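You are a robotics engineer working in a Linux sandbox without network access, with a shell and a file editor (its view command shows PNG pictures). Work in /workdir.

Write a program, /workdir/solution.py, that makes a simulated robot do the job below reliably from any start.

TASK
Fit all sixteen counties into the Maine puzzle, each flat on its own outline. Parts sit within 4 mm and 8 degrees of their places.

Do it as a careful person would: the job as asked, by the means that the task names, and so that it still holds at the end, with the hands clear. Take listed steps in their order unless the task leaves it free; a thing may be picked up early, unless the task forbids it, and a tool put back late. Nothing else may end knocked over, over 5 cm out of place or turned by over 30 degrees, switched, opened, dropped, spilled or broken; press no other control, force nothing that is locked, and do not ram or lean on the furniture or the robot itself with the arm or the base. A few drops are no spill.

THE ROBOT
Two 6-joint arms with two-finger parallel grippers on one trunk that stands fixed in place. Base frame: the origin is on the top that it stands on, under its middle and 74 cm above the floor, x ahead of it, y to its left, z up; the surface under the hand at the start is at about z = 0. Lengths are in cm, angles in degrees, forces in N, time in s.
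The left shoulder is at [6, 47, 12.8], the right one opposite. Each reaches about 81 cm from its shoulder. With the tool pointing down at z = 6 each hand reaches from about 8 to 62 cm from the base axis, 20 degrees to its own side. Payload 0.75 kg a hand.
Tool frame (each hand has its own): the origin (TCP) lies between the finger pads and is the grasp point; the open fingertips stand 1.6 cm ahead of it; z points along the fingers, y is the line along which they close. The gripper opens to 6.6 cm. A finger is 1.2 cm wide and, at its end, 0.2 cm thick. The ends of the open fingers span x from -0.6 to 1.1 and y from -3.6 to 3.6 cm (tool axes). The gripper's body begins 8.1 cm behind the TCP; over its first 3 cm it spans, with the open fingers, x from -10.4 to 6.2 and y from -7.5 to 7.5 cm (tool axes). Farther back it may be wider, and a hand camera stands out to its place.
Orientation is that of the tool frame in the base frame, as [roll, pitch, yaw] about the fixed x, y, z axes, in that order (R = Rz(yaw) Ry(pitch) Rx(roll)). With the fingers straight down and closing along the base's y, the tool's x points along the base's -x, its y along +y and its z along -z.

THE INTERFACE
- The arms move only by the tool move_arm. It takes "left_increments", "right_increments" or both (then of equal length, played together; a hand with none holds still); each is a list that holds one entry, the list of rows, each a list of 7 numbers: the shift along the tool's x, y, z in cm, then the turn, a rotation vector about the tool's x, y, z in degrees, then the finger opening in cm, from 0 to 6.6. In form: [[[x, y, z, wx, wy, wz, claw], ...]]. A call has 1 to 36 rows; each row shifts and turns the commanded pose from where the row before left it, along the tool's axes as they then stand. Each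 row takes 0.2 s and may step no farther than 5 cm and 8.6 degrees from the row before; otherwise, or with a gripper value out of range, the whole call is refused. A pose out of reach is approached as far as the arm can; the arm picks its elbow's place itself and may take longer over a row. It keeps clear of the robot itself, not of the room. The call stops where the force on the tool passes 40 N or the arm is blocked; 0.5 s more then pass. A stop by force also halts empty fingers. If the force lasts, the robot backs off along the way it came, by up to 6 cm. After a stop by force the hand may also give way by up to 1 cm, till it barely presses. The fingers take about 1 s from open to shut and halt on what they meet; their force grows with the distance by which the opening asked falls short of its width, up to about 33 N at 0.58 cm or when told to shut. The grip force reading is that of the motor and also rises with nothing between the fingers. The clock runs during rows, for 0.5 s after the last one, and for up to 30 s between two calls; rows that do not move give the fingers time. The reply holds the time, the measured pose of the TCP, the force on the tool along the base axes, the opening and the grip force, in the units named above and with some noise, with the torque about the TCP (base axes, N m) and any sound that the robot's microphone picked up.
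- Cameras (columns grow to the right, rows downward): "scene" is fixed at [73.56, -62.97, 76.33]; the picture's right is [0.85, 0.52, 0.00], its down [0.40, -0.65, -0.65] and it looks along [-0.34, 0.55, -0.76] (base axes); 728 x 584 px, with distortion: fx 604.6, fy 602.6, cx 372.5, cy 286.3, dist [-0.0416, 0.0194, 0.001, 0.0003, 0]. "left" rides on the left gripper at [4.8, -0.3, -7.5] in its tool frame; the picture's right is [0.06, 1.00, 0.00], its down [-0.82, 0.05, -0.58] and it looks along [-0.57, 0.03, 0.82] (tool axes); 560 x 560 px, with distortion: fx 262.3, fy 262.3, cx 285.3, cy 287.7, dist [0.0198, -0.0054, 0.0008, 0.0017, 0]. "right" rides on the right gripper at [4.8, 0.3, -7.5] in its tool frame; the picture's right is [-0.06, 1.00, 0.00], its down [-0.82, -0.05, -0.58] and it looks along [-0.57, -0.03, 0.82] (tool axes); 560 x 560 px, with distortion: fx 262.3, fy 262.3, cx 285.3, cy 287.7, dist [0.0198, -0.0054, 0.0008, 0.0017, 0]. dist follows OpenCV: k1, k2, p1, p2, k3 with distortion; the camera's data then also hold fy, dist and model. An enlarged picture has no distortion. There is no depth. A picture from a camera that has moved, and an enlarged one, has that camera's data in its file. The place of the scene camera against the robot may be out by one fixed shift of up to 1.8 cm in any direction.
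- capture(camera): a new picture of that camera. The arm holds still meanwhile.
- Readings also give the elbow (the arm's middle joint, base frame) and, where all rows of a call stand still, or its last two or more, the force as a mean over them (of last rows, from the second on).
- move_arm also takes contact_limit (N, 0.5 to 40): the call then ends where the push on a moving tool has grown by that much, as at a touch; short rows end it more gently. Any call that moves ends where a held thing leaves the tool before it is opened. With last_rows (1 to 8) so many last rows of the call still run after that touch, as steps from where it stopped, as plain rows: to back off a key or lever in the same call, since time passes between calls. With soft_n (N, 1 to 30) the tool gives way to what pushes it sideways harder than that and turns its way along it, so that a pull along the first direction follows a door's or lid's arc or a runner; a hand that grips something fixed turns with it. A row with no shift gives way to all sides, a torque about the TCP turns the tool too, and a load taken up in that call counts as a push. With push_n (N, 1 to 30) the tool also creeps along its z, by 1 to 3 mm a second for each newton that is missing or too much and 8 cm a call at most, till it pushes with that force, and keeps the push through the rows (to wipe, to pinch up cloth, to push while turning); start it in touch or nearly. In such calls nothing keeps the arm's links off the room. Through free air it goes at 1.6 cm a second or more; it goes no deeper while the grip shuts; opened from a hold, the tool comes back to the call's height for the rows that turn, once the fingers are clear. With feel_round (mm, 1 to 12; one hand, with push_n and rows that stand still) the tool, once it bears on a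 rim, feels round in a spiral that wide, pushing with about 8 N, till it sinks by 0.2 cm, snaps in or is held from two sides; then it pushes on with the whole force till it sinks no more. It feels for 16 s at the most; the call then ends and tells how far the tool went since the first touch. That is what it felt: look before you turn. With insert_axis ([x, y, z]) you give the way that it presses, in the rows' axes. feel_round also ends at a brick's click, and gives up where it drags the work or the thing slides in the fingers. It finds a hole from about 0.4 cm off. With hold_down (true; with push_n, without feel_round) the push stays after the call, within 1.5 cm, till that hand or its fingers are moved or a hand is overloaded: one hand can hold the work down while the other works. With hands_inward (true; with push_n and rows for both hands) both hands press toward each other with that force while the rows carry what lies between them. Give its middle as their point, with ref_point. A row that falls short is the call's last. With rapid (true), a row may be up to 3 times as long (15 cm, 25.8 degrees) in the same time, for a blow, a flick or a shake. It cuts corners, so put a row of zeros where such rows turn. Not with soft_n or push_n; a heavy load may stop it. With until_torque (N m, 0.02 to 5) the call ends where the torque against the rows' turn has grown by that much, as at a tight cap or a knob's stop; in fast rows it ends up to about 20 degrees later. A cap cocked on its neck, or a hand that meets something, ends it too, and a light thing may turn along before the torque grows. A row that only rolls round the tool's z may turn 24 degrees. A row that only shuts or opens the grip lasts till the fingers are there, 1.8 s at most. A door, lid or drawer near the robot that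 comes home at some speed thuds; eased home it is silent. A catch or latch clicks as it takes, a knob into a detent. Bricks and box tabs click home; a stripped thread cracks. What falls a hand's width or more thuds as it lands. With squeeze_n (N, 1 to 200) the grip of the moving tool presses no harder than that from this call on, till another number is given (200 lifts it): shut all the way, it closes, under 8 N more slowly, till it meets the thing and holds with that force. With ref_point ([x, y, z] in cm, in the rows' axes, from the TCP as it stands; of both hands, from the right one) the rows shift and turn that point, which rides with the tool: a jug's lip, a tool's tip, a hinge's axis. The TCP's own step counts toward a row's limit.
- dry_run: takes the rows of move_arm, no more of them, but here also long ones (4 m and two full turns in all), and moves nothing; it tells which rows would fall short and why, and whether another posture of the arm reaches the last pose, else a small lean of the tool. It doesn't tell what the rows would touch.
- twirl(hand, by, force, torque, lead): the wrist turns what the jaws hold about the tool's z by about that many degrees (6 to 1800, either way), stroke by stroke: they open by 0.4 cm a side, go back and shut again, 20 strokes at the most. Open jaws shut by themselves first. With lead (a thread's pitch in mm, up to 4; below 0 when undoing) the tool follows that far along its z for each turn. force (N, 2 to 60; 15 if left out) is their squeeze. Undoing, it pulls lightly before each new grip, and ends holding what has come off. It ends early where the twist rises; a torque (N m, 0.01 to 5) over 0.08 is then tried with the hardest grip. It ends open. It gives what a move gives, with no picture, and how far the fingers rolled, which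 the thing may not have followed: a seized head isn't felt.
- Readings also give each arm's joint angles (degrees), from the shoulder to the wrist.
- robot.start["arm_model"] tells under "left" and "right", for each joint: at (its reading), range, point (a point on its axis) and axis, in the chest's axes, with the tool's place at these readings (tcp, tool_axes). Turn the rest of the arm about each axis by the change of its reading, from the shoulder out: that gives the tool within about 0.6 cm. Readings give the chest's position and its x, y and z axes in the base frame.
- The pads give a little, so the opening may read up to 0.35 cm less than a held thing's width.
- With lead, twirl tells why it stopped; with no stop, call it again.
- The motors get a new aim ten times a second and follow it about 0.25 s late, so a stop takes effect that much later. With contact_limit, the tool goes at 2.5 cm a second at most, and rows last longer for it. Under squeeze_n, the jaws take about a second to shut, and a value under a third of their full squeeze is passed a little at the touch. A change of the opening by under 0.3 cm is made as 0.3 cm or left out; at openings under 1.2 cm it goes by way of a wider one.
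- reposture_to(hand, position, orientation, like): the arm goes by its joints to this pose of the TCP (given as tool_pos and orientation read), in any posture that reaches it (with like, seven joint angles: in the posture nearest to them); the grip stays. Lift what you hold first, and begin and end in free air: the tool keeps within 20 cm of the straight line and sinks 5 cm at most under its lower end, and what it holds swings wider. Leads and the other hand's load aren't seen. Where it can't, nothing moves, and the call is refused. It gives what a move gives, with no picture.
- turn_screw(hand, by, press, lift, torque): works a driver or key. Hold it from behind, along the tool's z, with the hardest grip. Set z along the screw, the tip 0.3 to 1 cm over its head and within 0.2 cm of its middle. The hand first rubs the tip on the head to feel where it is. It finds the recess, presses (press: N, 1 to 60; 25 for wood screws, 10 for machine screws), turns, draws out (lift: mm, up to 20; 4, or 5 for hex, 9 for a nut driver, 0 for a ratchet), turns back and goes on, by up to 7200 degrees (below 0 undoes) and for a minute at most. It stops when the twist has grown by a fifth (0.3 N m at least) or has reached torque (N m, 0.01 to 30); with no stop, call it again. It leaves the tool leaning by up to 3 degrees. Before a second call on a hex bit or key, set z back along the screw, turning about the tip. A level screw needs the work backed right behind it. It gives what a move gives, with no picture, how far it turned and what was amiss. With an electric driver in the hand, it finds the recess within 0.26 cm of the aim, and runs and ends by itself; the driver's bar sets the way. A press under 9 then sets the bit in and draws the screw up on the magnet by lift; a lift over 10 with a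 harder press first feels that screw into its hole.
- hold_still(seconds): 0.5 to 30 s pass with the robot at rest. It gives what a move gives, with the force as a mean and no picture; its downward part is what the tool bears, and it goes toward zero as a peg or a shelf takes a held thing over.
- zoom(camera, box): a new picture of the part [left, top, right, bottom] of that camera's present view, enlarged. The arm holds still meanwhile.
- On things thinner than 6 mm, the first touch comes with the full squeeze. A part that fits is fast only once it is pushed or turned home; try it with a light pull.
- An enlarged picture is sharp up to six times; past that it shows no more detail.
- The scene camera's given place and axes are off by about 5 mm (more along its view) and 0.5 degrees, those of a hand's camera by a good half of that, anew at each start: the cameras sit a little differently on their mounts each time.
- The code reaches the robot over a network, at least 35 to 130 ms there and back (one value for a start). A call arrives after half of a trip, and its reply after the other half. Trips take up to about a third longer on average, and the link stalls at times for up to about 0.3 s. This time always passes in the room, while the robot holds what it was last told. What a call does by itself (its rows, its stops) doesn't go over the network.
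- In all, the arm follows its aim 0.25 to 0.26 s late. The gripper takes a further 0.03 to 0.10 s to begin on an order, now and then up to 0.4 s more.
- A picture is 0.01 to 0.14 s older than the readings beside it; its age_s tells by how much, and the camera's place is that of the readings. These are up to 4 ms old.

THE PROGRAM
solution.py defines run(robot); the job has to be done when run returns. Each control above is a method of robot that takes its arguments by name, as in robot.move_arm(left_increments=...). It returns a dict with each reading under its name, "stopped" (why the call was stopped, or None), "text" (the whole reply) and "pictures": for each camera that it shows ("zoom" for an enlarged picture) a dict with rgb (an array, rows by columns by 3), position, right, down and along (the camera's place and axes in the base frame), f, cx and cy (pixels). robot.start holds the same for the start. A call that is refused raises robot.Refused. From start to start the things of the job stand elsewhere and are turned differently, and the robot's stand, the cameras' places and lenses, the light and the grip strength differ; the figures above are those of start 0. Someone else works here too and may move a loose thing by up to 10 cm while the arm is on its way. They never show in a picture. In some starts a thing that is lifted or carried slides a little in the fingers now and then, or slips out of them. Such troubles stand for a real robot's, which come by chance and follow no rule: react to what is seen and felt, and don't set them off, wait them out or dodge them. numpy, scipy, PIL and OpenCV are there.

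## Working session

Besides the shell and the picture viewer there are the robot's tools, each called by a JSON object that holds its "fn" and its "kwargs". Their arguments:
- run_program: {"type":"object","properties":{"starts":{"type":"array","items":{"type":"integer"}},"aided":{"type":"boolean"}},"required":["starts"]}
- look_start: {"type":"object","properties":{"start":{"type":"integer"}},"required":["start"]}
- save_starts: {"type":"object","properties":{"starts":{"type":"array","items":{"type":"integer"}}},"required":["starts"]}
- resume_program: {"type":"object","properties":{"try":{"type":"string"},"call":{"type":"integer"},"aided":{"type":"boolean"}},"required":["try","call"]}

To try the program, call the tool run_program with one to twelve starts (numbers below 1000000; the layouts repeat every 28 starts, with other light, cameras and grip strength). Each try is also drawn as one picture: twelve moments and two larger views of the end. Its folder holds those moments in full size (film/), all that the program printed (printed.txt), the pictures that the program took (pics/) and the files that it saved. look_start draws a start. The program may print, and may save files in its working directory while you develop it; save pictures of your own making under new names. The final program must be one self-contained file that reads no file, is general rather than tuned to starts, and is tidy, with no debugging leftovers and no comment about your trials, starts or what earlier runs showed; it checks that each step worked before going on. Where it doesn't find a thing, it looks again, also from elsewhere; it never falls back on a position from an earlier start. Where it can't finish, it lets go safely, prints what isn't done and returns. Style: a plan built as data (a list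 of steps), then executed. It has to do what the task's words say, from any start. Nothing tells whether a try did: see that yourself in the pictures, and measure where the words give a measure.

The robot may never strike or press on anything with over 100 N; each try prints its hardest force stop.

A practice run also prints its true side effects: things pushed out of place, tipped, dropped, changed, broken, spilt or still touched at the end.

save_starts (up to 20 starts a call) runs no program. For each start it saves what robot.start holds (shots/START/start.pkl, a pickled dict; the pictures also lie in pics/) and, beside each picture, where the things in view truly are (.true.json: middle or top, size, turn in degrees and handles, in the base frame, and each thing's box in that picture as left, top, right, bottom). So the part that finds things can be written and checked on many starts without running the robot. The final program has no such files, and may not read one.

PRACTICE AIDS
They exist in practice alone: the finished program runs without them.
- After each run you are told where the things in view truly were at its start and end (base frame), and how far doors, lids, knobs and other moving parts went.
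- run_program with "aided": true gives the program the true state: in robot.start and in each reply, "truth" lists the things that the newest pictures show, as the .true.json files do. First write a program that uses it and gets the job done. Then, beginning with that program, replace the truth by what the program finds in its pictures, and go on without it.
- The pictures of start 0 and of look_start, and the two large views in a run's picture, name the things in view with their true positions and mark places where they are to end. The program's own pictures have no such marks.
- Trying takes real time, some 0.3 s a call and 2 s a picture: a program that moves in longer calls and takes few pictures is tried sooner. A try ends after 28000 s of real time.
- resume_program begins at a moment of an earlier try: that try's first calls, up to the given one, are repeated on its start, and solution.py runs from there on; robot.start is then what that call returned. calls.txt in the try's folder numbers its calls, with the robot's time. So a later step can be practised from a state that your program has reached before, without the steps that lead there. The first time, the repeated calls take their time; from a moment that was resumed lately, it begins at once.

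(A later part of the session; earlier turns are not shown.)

```bash
cd /workdir && cat src/p3_arm.py src/p4_plan.py
```

```text
# -------------------------------------------------------------------------------------------------- arms

UPPER_ARM, FOREARM, HAND = 30.59, 30.0, 20.0
ELBOW_KINK = 11.31
WRIST_TO_TOOL = rot("y", 90)
POINTING_DOWN = rot("y", 180)
JOINT_LOW = np.array([-165, -98, ELBOW_KINK + 9, -160, 8, -166])
JOINT_HIGH = np.array([76, 66, 172, 160, 121, 166])
JOINT_JITTER = np.array([0.07, 0.10, 0.12, 0.06, 0.06, 0.06])
# How far off the model may be: joint zeros, the arm's foot (turn, shift), the camera on its mount (turn, shift).
MODEL_SPREAD = np.array([4.0] * 6 + [1.0] * 3 + [1.5] * 3 + [0.4] * 3 + [0.3] * 3)
WIDE_OPEN, EMPTY_WIDTH = 6.6, 0.45
SAFE_HEIGHT = FLOOR + KNOB_TOP + 1.0


def finger_solids(opening):
    solids = []
    for side in (-1, 1):
        inner = side * opening / 2
        solids.append(np.vstack([box((-0.55, 0.75), (inner, inner + side * 0.25), [1.75]),
                                 box((-2.3, 2.3), (inner, inner + side * 2.7), [-4.5]),
                                 box((-2.3, 2.3), (inner, inner + side * 2.7), [-8.0])]))
    return solids


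BODY_SOLIDS = [box((-2.4, 2.4), (-7.5, 7.5), (-7.6, -11)), box((-4, 4), (-4.5, 4.5), (-8, -20)),
               np.vstack([box([4.0], (-1.3, 1.3), (-6.9, -10)), box([5.7], (-1.3, 1.3), [-6.8]),
                          box([6.9], (-1.3, 1.3), (-8.5, -10))]),
               np.vstack([box([-2], (-3, 3), (-9, -15)), box([-10.4], (-3, 3), (-10.5, -15)), box([-7], (-3, 3), [-8.1])])]


def jacobian(pose_at, q):
    now = pose_at(q)
    return np.array([step_between(now, pose_at(q + 0.01 * row)) / 0.01 for row in np.eye(6)]).T


def picture_pose(picture):
    u, _, v = np.linalg.svd(np.array([picture["right"], picture["down"], picture["along"]]).T)
    return pose(u @ v, picture["position"])


class Camera:
    """Takes undistorted pictures of the whole view or of a part of it."""

    def __init__(self, robot, name):
        self.robot, self.name = robot, name
        picture = robot.start["pictures"][name]
        self.focal, self.centre = picture["f"], np.array([picture["cx"], picture["cy"]])
        self.size = np.array(picture["rgb"].shape[1::-1])
        self.gains = np.ones(3)
        self.pose = picture_pose(picture)

    def pixels(self, points):
        local = apply(inverse(self.pose), points)
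        return self.focal * local[..., :2] / np.maximum(local[..., 2:], 0.5) + self.centre

    def look(self, points=None):
        """A view of everything, or an enlarged one that holds the points, with at most 45 pixels to a centimetre."""
        middle, half = self.size / 2, self.size / 2
        if points is not None:
            most = np.clip(45 * np.linalg.norm(points.mean(0) - self.pose[:3, 3]) / self.focal, 1, 6)
            pixels = np.clip(self.pixels(points), 0, self.size)
            half = half * np.clip((1.1 * np.ptp(pixels, axis=0) / self.size).max(), 1 / most, 1)
            middle = np.clip((pixels.min(0) + pixels.max(0)) / 2, half, self.size - half)
        corners = [int(round(value)) for value in (*(middle - half), *(middle + half))]
        return View(self.robot.zoom(camera=self.name, box=corners)["pictures"]["zoom"], self.pose, self.gains)

    def balance(self, view, T=np.eye(4)):
        """Sets the colour gains so that the mat, which lies at T, comes out grey."""
        grey = view.typical_colour(apply(T, MAT_SPOTS))
        if grey is not None:
            change = np.clip(grey[1] * np.array([0.98, 1.0, 1.01]) / grey, 0.5, 2.0)
            view.image *= np.float32(change)
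            self.gains = self.gains * change


class Arm:
    """One arm: its kinematic model, corrected by what its camera sees, and moves that allow for friction."""

    def __init__(self, robot, hand):
        self.robot, self.hand = robot, hand
        self.side = 1 if hand == "right" else -1
        self.shoulder = np.array([6.0, -47.0 * self.side, 12.8])
        self.camera = Camera(robot, hand)
        self.mount = inverse(self.read_pose(robot.start)) @ self.camera.pose
        self.base = np.eye(4)
        self.errors = np.zeros(18)
        self.foot = np.eye(4)
        self.sightings = []
        self.order = WIDE_OPEN
        self.take(robot.start)
        self.aim, self.aim_known = self.joints.copy(), False
        self.bias, self.usual_bias = np.zeros(6), np.zeros(6)
        self.load, self.held, self.taken_at = None, np.eye(4), None

    # The model.

    def read_pose(self, reply):
        angles = reply[self.hand + "_orientation"]
        return pose(Rotation.from_euler("xyz", angles, degrees=True).as_matrix(), reply[self.hand + "_tool_pos"])

    def take(self, reply):
        """Merges the readings of the joints and of the tool's pose."""
        q = np.delete(reply[self.hand + "_joint angles"], 2)
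        weights = 1 / np.array([0.03] * 3 + [0.008] * 3)
        slopes = jacobian(lambda joints: self.links(joints)[2], q) * weights[:, None]
        miss = step_between(self.links(q)[2], self.read_pose(reply)) * weights
        self.joints = q + np.linalg.solve(slopes.T @ slopes + np.eye(6) / 0.04 ** 2, slopes.T @ miss)
        self.width = reply[self.hand + "_width"]
        self.refresh()

    def refresh(self):
        self.foot = self.footing(self.errors)
        self.camera.pose = self.camera_at(self.joints, self.errors)

    def links(self, q):
        """The elbow, the wrist and the tool's pose in the robot's frame, by the uncorrected model."""
        waist = rot("z", self.side * q[0])
        forearm = waist @ rot("y", q[1] + q[2] - 90)
        elbow = self.shoulder + UPPER_ARM * (waist @ rot("y", q[1] + ELBOW_KINK - 90))[:, 0]
        wrist = elbow + FOREARM * forearm[:, 0]
        axes = forearm @ rot("x", self.side * q[3]) @ rot("y", q[4]) @ rot("x", self.side * q[5]) @ WRIST_TO_TOOL
        return elbow, wrist, pose(axes, wrist + HAND * axes[:, 2])

    def solve(self, T):
        wrist = T[:3, 3] - HAND * T[:3, 2] - self.shoulder
        span = np.linalg.norm(wrist)
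        if not 2 < span < UPPER_ARM + FOREARM:
            return None
        waist, rise = np.degrees([np.arctan2(wrist[1], wrist[0]), np.arcsin(wrist[2] / span)])
        upper, lower = (np.degrees(np.arccos((a * a + span * span - b * b) / (2 * a * span)))
                        for a, b in ((UPPER_ARM, FOREARM), (FOREARM, UPPER_ARM)))
        m = (rot("z", waist) @ rot("y", lower - rise)).T @ T[:3, :3] @ WRIST_TO_TOOL.T
        twist, bend, roll = np.degrees([np.arctan2(m[1, 0], -m[2, 0]), np.arccos(np.clip(m[0, 0], -1, 1)),
                                        np.arctan2(m[0, 1], m[0, 2])])
        return np.array([self.side * waist, 90 - ELBOW_KINK - rise - upper, ELBOW_KINK + upper + lower,
                         self.side * twist, bend, self.side * roll])

    def footing(self, errors):
        return stepped(self.base @ pose(position=self.shoulder), errors[6:12]) @ pose(position=-self.shoulder)

    def camera_at(self, q, errors):
        return stepped(self.footing(errors) @ self.links(q + errors[:6])[2] @ self.mount, errors[12:])

    def tool_at(self, q):
        return self.foot @ self.links(q + self.errors[:6])[2]

    @property
    def tool(self):
        return self.tool_at(self.joints)

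    @property
    def root(self):
        return apply(self.foot, self.shoulder)

    def joints_for(self, T, slack=0.0):
        """The joint readings at which the tool truly stands at T, or None if it cannot."""
        q = self.solve(inverse(self.foot) @ T)
        if q is not None:
            q = q - self.errors[:6]
            if np.all(q > JOINT_LOW - slack) and np.all(q < JOINT_HIGH + slack):
                return q
        return None

    def joints_to_bring(self, target):
        """The joint readings at which the load, or else the knob between the fingers, is at the target."""
        q = self.joints_for(target @ inverse(self.held), 3.0)
        if q is None:
            raise Setback("out of reach")
        return q

    def leaning(self, position, lean, roll, aside=0.0):
        """A tool pose that points away from the shoulder by lean and is rolled about its own axis."""
        outward = np.asarray(position) - self.root
        heading = np.degrees(np.arctan2(outward[1], outward[0])) + aside
        return pose(rot("z", heading) @ rot("y", -lean) @ POINTING_DOWN @ rot("z", roll), position)

    def solids(self, margin=0.1):
        """Convex solids that hold the gripper and the arm."""
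        elbow, wrist, _ = self.links(self.joints + self.errors[:6])
        foot = self.shoulder * [1, 1, 0]
        chain = apply(self.foot, [foot, self.shoulder, elbow, wrist])
        pad = box((-1, 1), (-1, 1), (-1, 1))
        parts = [apply(self.tool, (solid[:, None] + margin * pad).reshape(-1, 3))
                 for solid in finger_solids(self.width) + BODY_SOLIDS]
        return parts + [np.vstack([a + 4.5 * pad, b + 4.5 * pad]) for a, b in zip(chain, chain[1:])]

    def learn(self, fit):
        """Adds a camera pose that was found on the frame, and fits the model to all of them."""
        spread = np.linalg.inv(fit.information + 1e-3 * np.eye(6)) + np.diag([0.03 ** 2] * 3 + [0.012 ** 2] * 3)
        self.sightings.append((self.joints.copy(), fit.pose, np.linalg.cholesky(np.linalg.inv(spread)).T))

        def misses(errors):
            return np.concatenate([weight @ step_between(seen, self.camera_at(q, errors))
                                   for q, seen, weight in self.sightings] + [errors / MODEL_SPREAD])

        self.errors = least_squares(misses, self.errors, x_scale=MODEL_SPREAD).x
        self.refresh()

    # Moves.

    def leverage(self, q):
        """How far out the weight hangs from the shoulder and from the elbow, in arm's lengths."""
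        elbow, wrist, tool = self.links(q)
        weight = 0.35 * elbow + 0.65 * (wrist + 6 * tool[:3, 2])
        outward = rot("z", self.side * q[0])[:, 0]
        return (weight - self.shoulder) @ outward / 50, (weight - elbow) @ outward / 25

    def sag(self, q):
        shoulder, elbow = self.leverage(q)
        return np.array([0, -1.4 * shoulder, -0.45 * elbow, 0, 0, 0])

    def friction(self, q):
        return np.array([0.36, 0.25 + 0.75 * max(self.leverage(q)[0], 0.2), 0.36, 0.14, 0.16, 0.3])

    def send(self, aims, stride=3.5):
        """Takes the commanded joints through these values."""
        rows, before, last = [], self.links(self.aim)[2], self.aim
        for aim in aims:
            for count in itertools.count(1):
                poses = [before] + [self.links(q)[2] for q in np.linspace(last, aim, count + 1)[1:]]
                steps = np.array([step_between(a, b) for a, b in zip(poses, poses[1:])])
                if (np.linalg.norm(steps[:, :3], axis=1).max() < 8.0
                        and np.linalg.norm(steps[:, 3:], axis=1).max() < stride):
                    break
            rows += [[*map(float, step[3:]), *map(float, step[:3]), self.order] for step in steps]
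            before, last = poses[-1], aim
        rows.append([0.0] * 6 + [self.order])
        for first in range(0, len(rows), 36):
            reply = self.robot.move_arm(**{self.hand + "_increments": [rows[first:first + 36]]})
            self.take(reply)
            trouble = reply["stopped"]
            if self.load:
                self.load.pose = self.tool @ self.held
                if self.width < EMPTY_WIDTH:
                    self.load.found, self.load, trouble = False, None, "the piece slipped out"
            if trouble:
                self.aim, self.aim_known, self.bias = self.joints.copy(), False, self.usual_bias.copy()
                raise Setback(trouble)
        self.aim = last

    def drive(self, path, stride=3.5, free=True):
        """Takes the joints through these readings, leading each by its friction; one that stays is left slack.

        What else the joints lag by is learnt from moves in free air. That changes as the command travels.
        """
        before, aims = self.joints, []
        for q in path:
            aims.append(q + self.sag(q) + self.friction(q) * np.sign(q - before))
            way, before = np.sign(q - before), q
        change = step_between(self.links(self.aim)[2], self.links(aims[-1] + self.bias)[2])
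        travel = np.linalg.norm(change[3:]) + 0.5 * np.linalg.norm(change[:3])
        self.bias = self.usual_bias + np.exp(-travel / 1.5) * (self.bias - self.usual_bias)
        start = self.joints
        self.send([aim + self.bias for aim in aims], stride)
        if free:
            lead, band = self.aim - self.joints - self.sag(self.joints), self.friction(self.joints)
            sliding = (way * (self.joints - start) > 0.07) | (np.abs(self.joints - start) > 2)
            stuck = np.where(way * (path[-1] - self.joints) > 0, lead - 0.85 * way * band,
                             np.clip(self.bias, lead - band, lead + band))
            self.bias = np.where(sliding & (way != 0), lead - way * band, stuck)
            if np.abs(self.bias).max() > 3:
                note('BIAS', self.bias, self.joints)  #D
                self.aim_known, self.bias = False, self.usual_bias.copy()
            self.usual_bias += 0.1 * np.clip(self.bias - self.usual_bias, -1, 1) * sliding

    def reposture(self, q):
        """Goes to these joint readings by an absolute order, after which the commanded pose is known."""
        T = self.links(q)[2]
        angles = Rotation.from_matrix(T[:3, :3]).as_euler("xyz", degrees=True)
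        self.take(self.robot.reposture_to(hand=self.hand, position=T[:3, 3].tolist(), orientation=angles.tolist(),
                                          like=np.insert(q, 2, 0).tolist()))
        self.aim, self.aim_known, self.bias = q, True, self.usual_bias.copy()

    def lowest(self, q):
        """The height of the lowest point of the gripper and its load at these joint readings."""
        points = finger_solids(self.order) + BODY_SOLIDS
        if self.load:
            points.append(apply(self.held, at_height(self.load.outline, 0)))
        return apply(self.tool_at(q), np.vstack(points))[:, 2].min()

    def clear(self, q, height=SAFE_HEIGHT):
        """These joint readings, changed if need be so that the gripper and its load are above that height."""
        rise = height - self.lowest(q)
        if rise <= 0:
            return q
        straight = self.joints_for(lifted(self.tool_at(q), rise), 3.0)
        if straight is not None and straight[2] > JOINT_LOW[2] + 6 and np.abs(straight - q).max() < 4 * rise + 2:
            return straight
        reach = np.linalg.norm((self.tool_at(q)[:3, 3] - self.root)[:2])
        return q - np.eye(6)[1] * np.degrees(rise / max(reach, 15))

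    def rise(self, height=SAFE_HEIGHT):
        if self.lowest(self.joints) < height - 0.3:
            self.drive([self.clear(self.joints, height)], 1.5)

    def travel(self, q):
        """Rises clear of the knobs and goes across, to these joint readings or to above them."""
        if not self.aim_known:
            self.rise(SAFE_HEIGHT + 2)
            self.reposture(self.joints + self.sag(self.joints))
        start, end = self.clear(self.joints), self.clear(q)
        path = [self.clear(joints) for joints in np.linspace(start, end, 2 + int(np.abs(end - start).max() / 12))]
        self.drive(path[0 if self.lowest(self.joints) < SAFE_HEIGHT else 1:], 4.0)

    def error(self, target):
        """The step that takes the load, or else the knob between the fingers, to the target."""
        return step_between(self.tool @ self.held, target)

    def move(self, target, stride=3.5, free=True):
        self.drive([self.joints_to_bring(target)], stride, free)

    def nudge(self, target, tolerance, free=True):
        """One step toward the target, by the joints that bring it nearest.

        Each joint that has to move adds some jitter, so those that are not needed stay put.
        """
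        wanted = self.error(target) / tolerance
        slopes = jacobian(lambda q: self.tool_at(q) @ self.held, self.joints) / np.array(tolerance)[:, None]
        options = []
        for chosen in itertools.product((False, True), repeat=6):
            used = slopes * chosen
            change = np.linalg.solve(used.T @ used + 0.05 * np.eye(6), used.T @ wanted) * chosen
            cost = np.sum((used @ change - wanted) ** 2) + np.sum((used * JOINT_JITTER) ** 2)
            options.append((cost if any(chosen) else np.inf, tuple(change)))
        self.drive([self.joints + min(options)[1]], 0.5, free)

    def settle(self, target, tolerance, tries, level=True):
        """Nudges until the error lies within the tolerance. A tilt takes all joints, so it is put right first."""
        if level and np.any(np.abs(self.error(target)[:2]) > tolerance[:2]):
            self.move(target, 0.5)
        for _ in range(tries):
            note('   e', self.error(target))  #D
            if np.all(np.abs(self.error(target)[2:]) < tolerance[2:]):
                break
            self.nudge(target, tolerance)

    def grip(self, opening):
        self.order = opening
        self.send([])


# ---------------------------------------------------------------------------------------------- planning

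PICK_OPENING, TIGHT_OPENING = 3.0, 1.9
HOVER = 0.1


def room(outline, others, shifts):
    """How far the outline, in the frame's coordinates, keeps from the rim and the others at each shift."""
    moved = outline + shifts[:, None]
    gaps = [-signed_distance(RIM, moved).max(1), signed_distance(outline, RIM - shifts[:, None]).min(1)]
    for other in others:
        gaps += [signed_distance(other, moved).min(1), signed_distance(outline, other - shifts[:, None]).min(1)]
    return np.min(gaps, 0)


def way_in(piece, others):
    """Where to lower the piece between the others so that it can slide on to its goal, and the room it has there."""
    outline = piece.footprint(piece.goal)
    others = [other for other in others if signed_distance(outline, other).min() < 2]
    shifts = np.vstack([grid_points((-size, -size), (1.01 * size, 1.01 * size), size / 10, 0).reshape(-1, 3)[:, :2]
                        for size in (0.25, 1.0)])
    rooms = room(outline, others, shifts)
    least = min(0.02, room(outline, others, np.zeros((1, 2)))[0]) - 0.02
    best = next(k for k in np.argsort(0.06 * np.linalg.norm(shifts, axis=1) - np.minimum(rooms, 0.28))
                if room(outline, others, np.linspace((0, 0), shifts[k], 10)).min() >= least)
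    return shifted(piece.goal, [*shifts[best], 0]), rooms[best]


def grasp_pose(heading, lean):
    """The tool's pose, in a piece's coordinates, with the knob between the fingertips."""
    axes = rot("z", heading) @ rot("y", -lean) @ POINTING_DOWN
    past_knob = (0.9 - 0.65 * abs(np.sin(np.radians(lean)))) / np.cos(np.radians(lean))
    return pose(axes, 2.0 * UP - axes @ [0.1, 0, 1.75 - past_knob])


GRASPS = [grasp_pose(heading, lean) for lean in (-55, -48, -42, -35, -28, -20, -10, 0, 10, 20, 28, 35, 42, 48, 55)
          for heading in range(0, 360, 10)]


@functools.lru_cache
def gripper_faces(opening):
    return [np.unique(ConvexHull(solid).equations.round(4), axis=0)
            for solid in [np.vstack(finger_solids(opening))] + BODY_SOLIDS]


def gripper_gap(tool, opening, balls):
    """How far the gripper keeps from these balls (x, y, z, radius)."""
    local = apply(inverse(tool), balls[:, :3])
    return min(((local @ faces[:, :3].T + faces[:, 3]).max(1) - balls[:, 3]).min() for faces in gripper_faces(opening))


def grasp_cost(arm, tool, opening, balls, eye):
    """How awkward it is for the arm to work at that pose; infinite where it cannot."""
    q = arm.joints_for(tool)
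    if q is None or arm.joints_for(lifted(tool, 1.5)) is None:
        return np.inf
    gap = gripper_gap(tool, opening, balls)
    if gap < 0.05 or apply(tool, np.vstack(BODY_SOLIDS))[:, 2].min() < 2.6:
        return np.inf
    limits = np.minimum(q - JOINT_LOW, JOINT_HIGH - q)
    camera_slant = tilt_of(tool @ pose(rot("y", 155)))
    in_the_way = unit(eye - tool[:3, 3]) @ -tool[:3, 2] > 0.8
    return ((35 / (q[2] - ELBOW_KINK)) ** 2 + (18 / q[4]) ** 2 + np.sum(np.maximum(1 - limits / 8, 0) ** 2) * 2
            + (tilt_of(tool @ pose(POINTING_DOWN)) / 35) ** 2 + (camera_slant / 55) ** 4
            + 4 * max(1 - gap / 0.35, 0) ** 2 + 0.3 * in_the_way)
```

```bash
cd /workdir && cat src/p5_place.py
```

```text
# ------------------------------------------------------------------------------------------ the work area

PARKED = np.array([62.0, -35.0, 125.0, 0.0, 75.0, 0.0])
# Where a hand looks at the frame from: place (x toward its own side), lean, roll, heading of the lean.
FRAME_VIEWS = [((2, 10, 15), 15, 0, 0), ((6, 6, 10), 20, 80, 25), ((-4, 9, 9), 25, 160, 0), ((2, -3, 9), 35, 150, -20),
               ((8, 0, 8), 5, -80, 0), ((3, 4, 8), 30, -155, 35), ((-1, 12, 7), 5, -30, 0), ((20, 6, 16), 15, 20, 0)]
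LOOKOUTS = np.array([(25, 0, 80, 0, 85, 0), (48, 10, 68, 0, 85, 0), (0, 5, 75, 0, 85, 0), (55, -25, 105, 0, 100, 90)])
TABLE = np.array([-62.0, -30.0]), np.array([62.0, 48.0])
WHOLE_FRAME = at_height(1.15 * FRAME, FRAME_TOP)


class Workplace:
    """What lies where, and the ways of finding that out."""

    def __init__(self, robot):
        self.scene = Camera(robot, "scene")
        self.arms = {hand: Arm(robot, hand) for hand in ("right", "left")}
        self.pieces = {name: Piece(name) for name in LEANINGS}
        self.frame = np.eye(4)

    def others(self, piece=None):
        return [other for other in self.pieces.values() if other is not piece and other.pose is not None]

    def near(self, piece, T, margin):
        return [other for other in self.others(piece)
                if np.linalg.norm(other.pose[:2, 3] - T[:2, 3]) < piece.radius + other.radius + margin]

    def loads(self):
        return [arm.load for arm in self.arms.values() if arm.load]

    def in_frame(self, piece):
        return inverse(self.frame) @ piece.pose

    def height_over_floor(self, piece):
        """How far the highest point of the piece's underside lies over the floor of the frame."""
        return apply(piece.pose, at_height(piece.outline, 0))[:, 2].max() - FLOOR

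    def lies_in_recess(self, piece):
        return (piece.found and piece not in self.loads() and self.height_over_floor(piece) < 0.3
                and signed_distance(RIM, self.in_frame(piece)[:3, 3]) < 0)

    def is_seated(self, piece):
        error = step_between(piece.home, self.in_frame(piece))
        return self.lies_in_recess(piece) and np.linalg.norm(error[3:5]) < 0.3 and abs(error[2]) < 5

    def ground(self, points):
        """The height on which a piece would lie at each point."""
        local = apply(inverse(self.frame), points)
        return np.select([signed_distance(RIM, local) < 0, signed_distance(FRAME, local) < 0,
                          signed_distance(MAT, points) < 0], [FLOOR, FRAME_TOP, MAT_TOP], 0.0)

    def make_way(self, arm=None):
        for other in self.arms.values():
            if other is not arm and np.abs(other.joints - PARKED).max() > 8:
                other.travel(PARKED)

    # Views.

    def look(self, camera, points=None):
        """A view less what the arms cover."""
        view = camera.look(points)
        return view.without([solid for arm in self.arms.values()
                             for solid in (arm.solids()[:2] if camera is arm.camera else arm.solids(0.2))])

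    def view_of(self, piece, view, T):
        """The view less the knobs of the pieces near T and less what a hand holds, other than this piece."""
        knobs = [knob_solid(other.pose) for other in self.near(piece, T, 4) if other.found]
        return view.without(knobs).without_pieces([(load, load.pose) for load in self.loads() if load is not piece], 0.2)

    def fit_piece(self, piece, views, spread, reaches):
        views = [self.view_of(piece, view, piece.pose) for view in views]
        return Fit(piece_edges(piece), views, piece.pose, spread, reaches)

    def refit_flat(self, piece, views):
        """Refines the pose of a piece that lies in the recess; tells whether it is seen there."""
        piece.pose = flat_pose(*piece.pose[:2, 3], FLOOR, yaw_of(piece.pose))
        fit = self.fit_piece(piece, views, (0.001, 0.001, 1.5, 0.12, 0.12, 0.001), (0.25,) + FINE)
        note('      flat', piece.name, fit.count, round(fit.share, 2), step_between(piece.pose, fit.pose)[2:5], step_between(self.frame @ piece.goal, fit.pose)[2:5]) if np.abs(step_between(piece.pose, fit.pose)[3:5]).max() > .04 or (fit.share < .65 and fit.in_view > 25) else 0  #D
        if fit.good(0.65, 25):
            piece.pose = fit.pose
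        return fit.good(0.65, 25)

    # The frame.

    def move_frame(self, T):
        """Notes the frame's new pose; what lies in it goes along."""
        for piece in filter(self.lies_in_recess, self.others()):
            piece.pose = T @ self.in_frame(piece)
        self.frame = T

    def fit_frame(self, view, guess, reaches):
        placed = [(piece, guess @ self.in_frame(piece) if self.lies_in_recess(piece) else piece.pose)
                  for piece in self.others() if piece.found]
        return Fit(frame_edges, [view.without_pieces(placed, 0.15)], guess, (0.001, 0.001, 3, 1, 1, 0.001), reaches)

    def track_frame(self):
        """Finds the frame again with the scene camera; tells whether it does."""
        fit = self.fit_frame(self.look(self.scene, apply(self.frame, WHOLE_FRAME)), self.frame, (0.6, 0.3, 0.15, 0.1))
        if not fit.good(0.6, 60):
            rough, _ = spot_frame(self.look(self.scene), self.frame[:2, 3] - 15, self.frame[:2, 3] + 15)
            view = self.look(self.scene, apply(rough, WHOLE_FRAME))
            fit = self.fit_frame(view, rough, (1.5, 0.8, 0.4, 0.2, 0.12, 0.1))
        note('track', fit.count, round(fit.share, 2), step_between(self.frame, fit.pose)[2:5])  #D
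        if fit.good(0.6, 60):
            self.move_frame(fit.pose)
        return fit.good(0.6, 60)

    # The pieces.

    def identify(self, piece, camera, around, least=25):
        """Looks closely near that point; tells whether the piece is there, on the ground or on other pieces."""
        T = pose(position=[*around[:2], self.ground(around)])
        view = self.view_of(piece, self.look(camera, piece.surroundings(2, T)), T)
        for height in (0, THICKNESS, 2 * THICKNESS)[:1 if camera is self.scene else 3]:
            fit = recognise(view, piece, T[:3, 3] + height * UP)
            note('identify', piece.name, camera.name, fit and (fit.count, round(fit.share, 2), brief(fit.pose)), pic=(view, [(piece, fit.pose)] if fit else []))  #D
            if fit and fit.good(0.74, least):
                piece.pose, piece.found = fit.pose, True
                return True
        return False

    def search(self, camera, pieces):
        """Seeks the pieces in all that the camera shows, the large ones first; returns those not found."""
        view = self.look(camera)
        for piece in sorted(pieces, key=lambda piece: -piece.area):
            known = [(other, other.pose) for other in self.others() if other.found and other.colour == piece.colour]
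            least = 0.4 * len(sample_outline(piece.outline, EDGE_PITCH, 0.1)[0])
            for guess in spot_piece(view.without_pieces(known, 0.1), piece, *TABLE, MAT_TOP, 0.2, 3):
                if self.identify(piece, camera, guess[:3, 3], least):
                    break
        return [piece for piece in pieces if not piece.found]

    def find(self, pieces):
        """Seeks the pieces with the scene camera, then from above with the hands' cameras; tells if all are found."""
        self.make_way()
        self.track_frame()
        missing = self.search(self.scene, pieces)
        for lookout, arm in itertools.product(LOOKOUTS, self.arms.values()):
            if missing:
                self.make_way(arm)
                arm.order = WIDE_OPEN
                arm.travel(np.float64(lookout))
                missing = self.search(arm.camera, missing)
        return not missing

    def resight(self, arm, piece, spread, reaches):
        """Refines the piece's pose with the hand's camera; tells whether it is seen there."""
        view = self.look(arm.camera, piece.surroundings(1))
        fit = self.fit_piece(piece, [view], spread, reaches)
        note('resight', piece.name, fit.count, round(fit.share, 2), step_between(piece.pose, fit.pose), pic=(view, [(piece, fit.pose)]))  #D
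        if fit.good(0.55, 20):
            piece.pose = fit.pose
        return fit.good(0.55, 20)

    def inspect(self, arm, piece):
        """Measures a piece over the puzzle and those beside it, with the scene camera and the hand's camera."""
        wide = self.look(self.scene, piece.surroundings(4))
        fit = self.fit_frame(wide, self.frame, FINE)
        note('frame', fit.count, round(fit.share, 2), step_between(self.frame, fit.pose)[2:5])  #D
        if fit.good(0.7, 100):
            self.move_frame(fit.pose)
        elif fit.in_view > 30 and fit.share < 0.5:
            self.track_frame()
        beside = list(filter(self.lies_in_recess, self.near(piece, piece.pose, 4)))
        for other in beside:
            self.refit_flat(other, [wide])

        close = self.look(arm.camera)
        doubt = 0.12 + 0.06 * max(0, 36 - arm.joints[2])
        fit = locate_camera([close.without_pieces([(piece, piece.pose)], 0.25)], self.frame, [0.2] * 3 + [doubt] * 3,
                            (2 * doubt + 0.1, doubt + 0.12) + FINE, puzzle_edges(beside, self.frame))
        note('camera', fit.count, round(fit.share, 2), step_between(close.pose, fit.pose), 'elbow', round(arm.joints[2]))  #D
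        if fit.good(0.55, 25):
            if arm.load:
                piece.pose = fit.pose @ inverse(close.pose) @ piece.pose
            close.pose = fit.pose

        for views, reaches in itertools.product(([close, wide], [close]), ((0.3,), (0.9, 0.6, 0.3))):
            fit = self.fit_piece(piece, views, (2, 2, 3, 0.2, 0.2, 0.2), reaches + FINE)
            note('piece', len(views), fit.count, round(fit.share, 2), 'vs goal', step_between(self.frame @ piece.goal, fit.pose), 'change', step_between(piece.pose, fit.pose), pic=(close, [(piece, fit.pose)]))  #D
            if fit.good(0.6, 20):
                break
        else:
            note(pic=(wide, [(piece, fit.pose)]))  #D
            raise Setback(f"{piece.name} is not where it should be")
        note(pic=(wide, [(piece, fit.pose)]))  #D
        piece.pose = fit.pose
        if arm.load:
            arm.held = inverse(arm.tool) @ piece.pose

    # Grasps and free places.

    def obstacles(self, piece):
        """Balls for the knobs and corners of the other pieces, the frame's edge, the arms' feet and the trunk."""
        balls = [[*point, 0] for point in apply(self.frame, at_height(sample_outline(FRAME, 1.0, 0)[0], FRAME_TOP))]
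        for other in self.others(piece):
            balls += [[*apply(other.pose, z * UP), 0.6] for z in (1.3, 2.2)]
            balls += [[*corner, 0] for corner in apply(other.pose, at_height(other.outline, THICKNESS))]
        for arm in self.arms.values():
            balls += [[*(arm.root - depth * UP), 7.5] for depth in (0, 5, 10)]
        balls += [[*apply(arm.base, z * UP), 10.0] for z in range(0, 31, 5)]
        return np.array(balls)

    def costs(self, arm, piece, T, opening, grasps=GRASPS):
        balls = self.obstacles(piece)
        return np.array([grasp_cost(arm, T @ grasp, opening, balls, self.scene.pose[:3, 3]) for grasp in grasps])

    def free_places(self, piece, arms):
        """Level poses for the piece, apart from the others, those first that are handy for these arms."""
        spots = grid_points((-42, -12), (43, 37), 3, 0).reshape(-1, 3)
        ahead = apply(inverse(arms[0].base), spots)[:, 0]
        spots = spots[(ahead > 24) & (spots[:, 1] > -MAT_HALF[1])]
        strain = sum((np.linalg.norm((spots - arm.root)[:, :2], axis=1) - 42) ** 2 for arm in arms)
        for spot in spots[np.argsort(strain)]:
            others = [other.footprint() for other in self.near(piece, pose(position=spot), 2)]
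            for yaw in range(0, 360, 30):
                T = flat_pose(*spot[:2], self.ground(spot), yaw)
                outline = piece.footprint(T)
                levels = self.ground(at_height(sample_outline(grown(outline, 0.7), 1.0, 0)[0], 0))
                if np.all(levels == T[2, 3]) and all(
                        min(signed_distance(outline, other).min(), signed_distance(other, outline).min()) > 1.8
                        for other in others):
                    yield T

    def choose(self, piece):
        """An arm, a grasp and, if it cannot well take the piece straight home, a place to set it down on the way."""
        arms = list(self.arms.values())
        picks = {arm: 0.4 * self.costs(arm, piece, piece.pose, TIGHT_OPENING + 0.4) for arm in arms}
        puts = {arm: self.costs(arm, piece, self.frame @ piece.goal, TIGHT_OPENING) for arm in arms}
        options = [((picks[arm] + puts[arm]).min(), arm, (picks[arm] + puts[arm]).argmin(), None) for arm in arms]
        first, second = (min(arms, key=lambda arm: costs[arm].min()) for costs in (picks, puts))
        detour = 2.5
        if min(option[0] for option in options) > picks[first].min() + puts[second].min() + detour:
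            firsts, seconds = np.argsort(picks[first])[:30:3], np.argsort(puts[second])[:30:3]
            for T in itertools.islice(self.free_places(piece, (first, second)), 100):
                there, back = (costs[arm][best] + 0.4 * self.costs(arm, piece, T, PICK_OPENING, [GRASPS[k] for k in best])
                               for arm, costs, best in ((first, picks, firsts), (second, puts, seconds)))
                options.append((there.min() + back.min() + detour, first, firsts[there.argmin()], T))
        cost, arm, index, place = min(options, key=lambda option: option[0])
        note('=====', piece.name, arm.hand, 'lean', round(tilt_of(GRASPS[index] @ pose(POINTING_DOWN))), 'cost', round(cost, 1), place is not None and brief(place))  #D
        if not np.isfinite(cost):
            piece.found = False
            raise Setback(f"no hand can take {piece.name} where it lies")
        return arm, GRASPS[index], place

    def way_in(self, piece, moved=None):
        """The way in between the others as they lie, or as they would with one of them moved to its goal."""
        return way_in(piece, [other.footprint(other.goal if other is moved else self.in_frame(other))
                              for other in self.others(piece) if other.found])
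```

```bash
cd /workdir && cat src/p6_job.py
```

```text
# ------------------------------------------------------------------------------------------------ the job

class Job(Workplace):
    """The steps of the plan. Each tells whether it worked, or raises a Setback."""

    # Setting up.

    def park(self):
        for arm in self.arms.values():
            arm.order = WIDE_OPEN
            arm.travel(PARKED) if arm.aim_known else arm.reposture(PARKED)
        return all(np.abs(arm.joints - PARKED).max() < 8 for arm in self.arms.values())

    def find_frame(self):
        """Finds the frame, takes it for the world's origin and places the scene camera against it."""
        view = self.look(self.scene)
        ahead = apply(self.arms["right"].base, (42, 0, 0))[:2]
        frame, _ = spot_frame(view, ahead - 25, ahead + 25)
        self.scene.balance(view, frame)
        self.scene.pose = inverse(frame) @ self.scene.pose
        for arm in self.arms.values():
            arm.base = inverse(frame) @ arm.base
            arm.refresh()
        given = self.scene.pose
        view = self.look(self.scene, WHOLE_FRAME)
        self.scene.pose = locate_camera([view], self.frame, [2] * 6, (1.5, 0.8, 0.4, 0.2, 0.12, 0.1)).pose
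        quarters = [self.look(self.scene, at_height(FRAME / 2 + corner / 2, FRAME_TOP)) for corner in FRAME]
        fit = locate_camera(quarters, self.frame, [2] * 6, (0.15, 0.1, 0.07))
        self.scene.pose = fit.pose if fit.good(0.7, 200) else given
        return fit.good(0.7, 200)

    def calibrate(self, hand):
        """Looks at the frame from several sides to learn where the hand truly is."""
        arm = self.arms[hand]
        self.make_way(arm)
        for (x, y, z), lean, roll, aside in FRAME_VIEWS:
            place = apply(self.frame, (-arm.side * x, y, z))
            poses = (arm.leaning(place, lean + more, arm.side * roll, arm.side * aside) for more in range(0, 40, 5))
            q = next((q for q in map(arm.joints_for, poses) if q is not None), None)
            if q is None:
                continue
            arm.travel(q)
            view = self.look(arm.camera)
            if not self.track_frame():
                continue
            if not arm.sightings:
                arm.camera.balance(view)
            reaches = (3, 2.2, 1.5, 1, 0.6, 0.35, 0.2, 0.12, 0.1)[0 if len(arm.sightings) < 3 else 2:]
            fit = locate_camera([view], self.frame, [4] * 3 + [2] * 3, reaches)
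            note('calib', hand, fit.count, round(fit.share, 2), step_between(view.pose, fit.pose))  #D
            if fit.good(0.7, 150):
                view.pose = fit.pose
                arm.camera.balance(view)
                arm.learn(fit)
        return len(arm.sightings) >= 5

    def survey(self):
        return self.find([piece for piece in self.pieces.values() if not piece.found])

    # Handling.

    def pick(self, arm, piece, grasp):
        """Takes the piece by its knob."""
        self.make_way(arm)
        balls = self.obstacles(piece)
        arm.order = next((opening for opening in (PICK_OPENING, 2.6, 2.2)
                          if gripper_gap(piece.pose @ grasp, opening, balls) > 0.4), TIGHT_OPENING)
        arm.held, expected = inverse(grasp), piece.pose
        arm.travel(arm.joints_to_bring(piece.pose))
        piece.found = piece.seated = False
        if not self.identify(piece, arm.camera, piece.pose[:3, 3]):
            raise Setback(f"{piece.name} is gone")
        if np.abs(step_between(expected, piece.pose) / (15, 15, 20, 2, 2, 2)).max() > 1:
            raise Setback(f"{piece.name} lies otherwise than it did")
        arm.move(lifted(piece.pose, 1.8))
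        arm.settle(lifted(piece.pose, 1.8), (3, 3, 4, 0.2, 0.2, 0.5), 4)
        if not self.resight(arm, piece, (3, 3, 5, 0.4, 0.4, 0.3), (0.4, 0.25) + FINE):
            raise Setback(f"{piece.name} is not seen between the fingers")
        arm.move(piece.pose, 0.6)
        arm.settle(piece.pose, (2, 2, 4, 0.15, 0.12, 0.17), 5)
        note('at grasp', arm.error(piece.pose))  #D
        arm.grip(0.0)
        note('width', arm.width)  #D
        if not EMPTY_WIDTH < arm.width < 1.5:
            raise Setback(f"the fingers missed the knob of {piece.name}")
        arm.load, arm.held, arm.taken_at = piece, inverse(arm.tool) @ piece.pose, arm.joints
        arm.held[1, 3] = inverse(grasp)[1, 3]
        piece.pose = arm.tool @ arm.held

    def carry(self, arm, target):
        """Takes the load to above the target and measures how it sits in the hand there."""
        arm.travel(arm.joints_to_bring(target))
        if any(self.resight(arm, arm.load, (3, 3, 5, 0.2, 0.2, 0.2), reaches + FINE)
               for reaches in ((0.5, 0.3), (1.2, 0.8, 0.5, 0.3))):
            arm.held = inverse(arm.tool) @ arm.load.pose

    def release(self, arm):
        """Opens the fingers a little and rises clear of the knobs."""
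        arm.load = None
        arm.grip(TIGHT_OPENING)
        arm.rise()

    def set_down(self, arm, place):
        self.carry(arm, place)
        arm.move(lifted(place, 0.6))
        arm.settle(lifted(place, 0.6), (2, 2, 5, 0.3, 0.3, 0.3), 3)
        arm.move(place, 0.4, free=False)
        self.release(arm)

    def free_hands(self):
        """Puts back what a hand still holds where it was taken from."""
        for arm in self.arms.values():
            if arm.load:
                arm.travel(arm.taken_at)
                with contextlib.suppress(Setback):
                    arm.drive([arm.taken_at], 0.5, free=False)
            if arm.order < TIGHT_OPENING:
                self.release(arm)
        return True

    def lower(self, arm, piece):
        """Sinks the piece into the recess where it has most room."""
        self.carry(arm, self.frame @ self.way_in(piece)[0])
        if not self.track_frame():
            raise Setback("the frame is not seen")
        tilt = np.degrees(0.12 / piece.radius)
        for _ in range(3):
            above = self.frame @ lifted(self.way_in(piece)[0], 1.15)
            arm.move(above)
            arm.settle(above, (tilt, tilt, 1.0, 0.15, 0.15, 0.25), 4)
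            self.inspect(arm, piece)
            entry, space = self.way_in(piece)
            note('way in', entry[:2, 3] - piece.goal[:2, 3], round(space, 2))  #D
            slack = np.clip(0.4 * space, 0.04, 0.1)
            tolerance = (tilt, tilt, np.degrees(0.7 * slack / piece.radius), slack, slack, 0.15)
            arm.settle(self.frame @ lifted(entry, 0.95), tolerance, 10)
            note('hover', arm.error(self.frame @ lifted(entry, 0.95)))  #D
            for _ in range(3):
                sunk = self.frame @ lifted(entry, HOVER)
                for _ in range(4):
                    arm.nudge(sunk, tolerance, free=False)
                    note('lowered', arm.error(sunk))  #D
                    if arm.error(sunk)[5] > -0.15:
                        break
                self.inspect(arm, piece)
                if self.height_over_floor(piece) < 0.45:
                    return
        raise Setback(f"{piece.name} does not go in")

    def slide(self, arm, piece):
        """Slides the piece to its goal, just over the floor; loose neighbours give way to it."""
        tilt = np.degrees(0.12 / piece.radius)
        tolerance = np.array([tilt, tilt, np.degrees(0.05 / piece.radius), 0.04, 0.04, 0.1])
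        for _ in range(2):
            target = self.frame @ lifted(piece.goal, HOVER)
            if np.all(np.abs(arm.error(target)[2:]) < 1.6 * tolerance[2:]):
                break
            arm.settle(target, tolerance, 6, level=False)
            self.inspect(arm, piece)

    def place(self, piece):
        """Brings the piece to its goal, by way of a free place if need be; tells whether it lies there."""
        if not piece.found and not self.find([piece]):
            return False
        for _ in range(3):
            arm, grasp, stopover = self.choose(piece)
            error = step_between(piece.goal, self.in_frame(piece))
            nearly_there = self.lies_in_recess(piece) and np.linalg.norm(error[3:5]) < 0.55 and abs(error[2]) < 6
            self.pick(arm, piece, grasp)
            if stopover is not None:
                self.set_down(arm, stopover)
                continue
            if nearly_there:
                self.inspect(arm, piece)
            else:
                self.lower(arm, piece)
            self.slide(arm, piece)
            self.release(arm)
            self.inspect(arm, piece)
            piece.seated = self.is_seated(piece)
            break
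        return piece.seated

    def make_room(self, piece):
        """Sets right the neighbours that narrow the piece's place most."""
        for _ in range(2):
            space = self.way_in(piece)[1]
            if space > 0.06:
                return
            gains = {other: self.way_in(piece, other)[1] - space
                     for other in self.near(piece, self.frame @ piece.home, 0.5)}
            note('room', round(space, 3), {other.name: round(gain, 3) for other, gain in gains.items() if gain > .003})  #D
            other = max(gains, key=gains.get, default=None)
            if other is None or gains[other] < 0.012:
                return
            self.place(other)

    def fit(self, name):
        piece = self.pieces[name]
        if not piece.seated:
            self.make_room(piece)
            self.place(piece)
        return piece.seated

    def review(self):
        """Looks the whole puzzle over, and marks the pieces that are not in their places after all."""
        self.make_way()
        self.track_frame()
        for piece in self.pieces.values():
            if piece.seated:
                seen = self.refit_flat(piece, [self.look(self.scene, piece.surroundings(1))])
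                piece.seated = seen and self.is_seated(piece)
                note('review', piece.name, seen, piece.seated, step_between(piece.home, self.in_frame(piece))[2:5])  #D
        if all(map(self.lies_in_recess, self.pieces.values())):
            for piece in self.pieces.values():
                piece.goal = piece.home
        return True


FITTING = [("fit", name) for name in LEANINGS]
PLAN = [("park",), ("find_frame",), ("calibrate", "right"), ("calibrate", "left"), ("survey",),
        *FITTING, ("review",), *FITTING, ("review",), *FITTING, ("park",)]
ESSENTIAL = {"find_frame", "calibrate"}
TRIES = 4


def carry_out(robot, job, step, arguments):
    """Tries a step until it works, each time with empty hands; tells whether it did."""
    for _ in range(TRIES):
        try:
            if job.free_hands() and getattr(job, step)(*arguments):
                return True
        except (Setback, robot.Refused) as trouble:
            print(f"{' '.join([step, *arguments])}: {trouble}")
            note('SETBACK', step, *arguments, trouble)  #D
    return False


def run(robot):
    job = Job(robot)
    start_log(robot, job)  #D
    for step, *arguments in PLAN:
        done = carry_out(robot, job, step, arguments)
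        note('STEP', step, *arguments, done, round(robot.clock))  #D
        if not done and step in ESSENTIAL:
            print(f"Stopped: the step {step} does not work.")
            break
    left_out = [piece.name for piece in job.pieces.values() if not piece.seated]
    print("Not in place: " + ", ".join(left_out) if left_out else "All sixteen counties are in place.")
```

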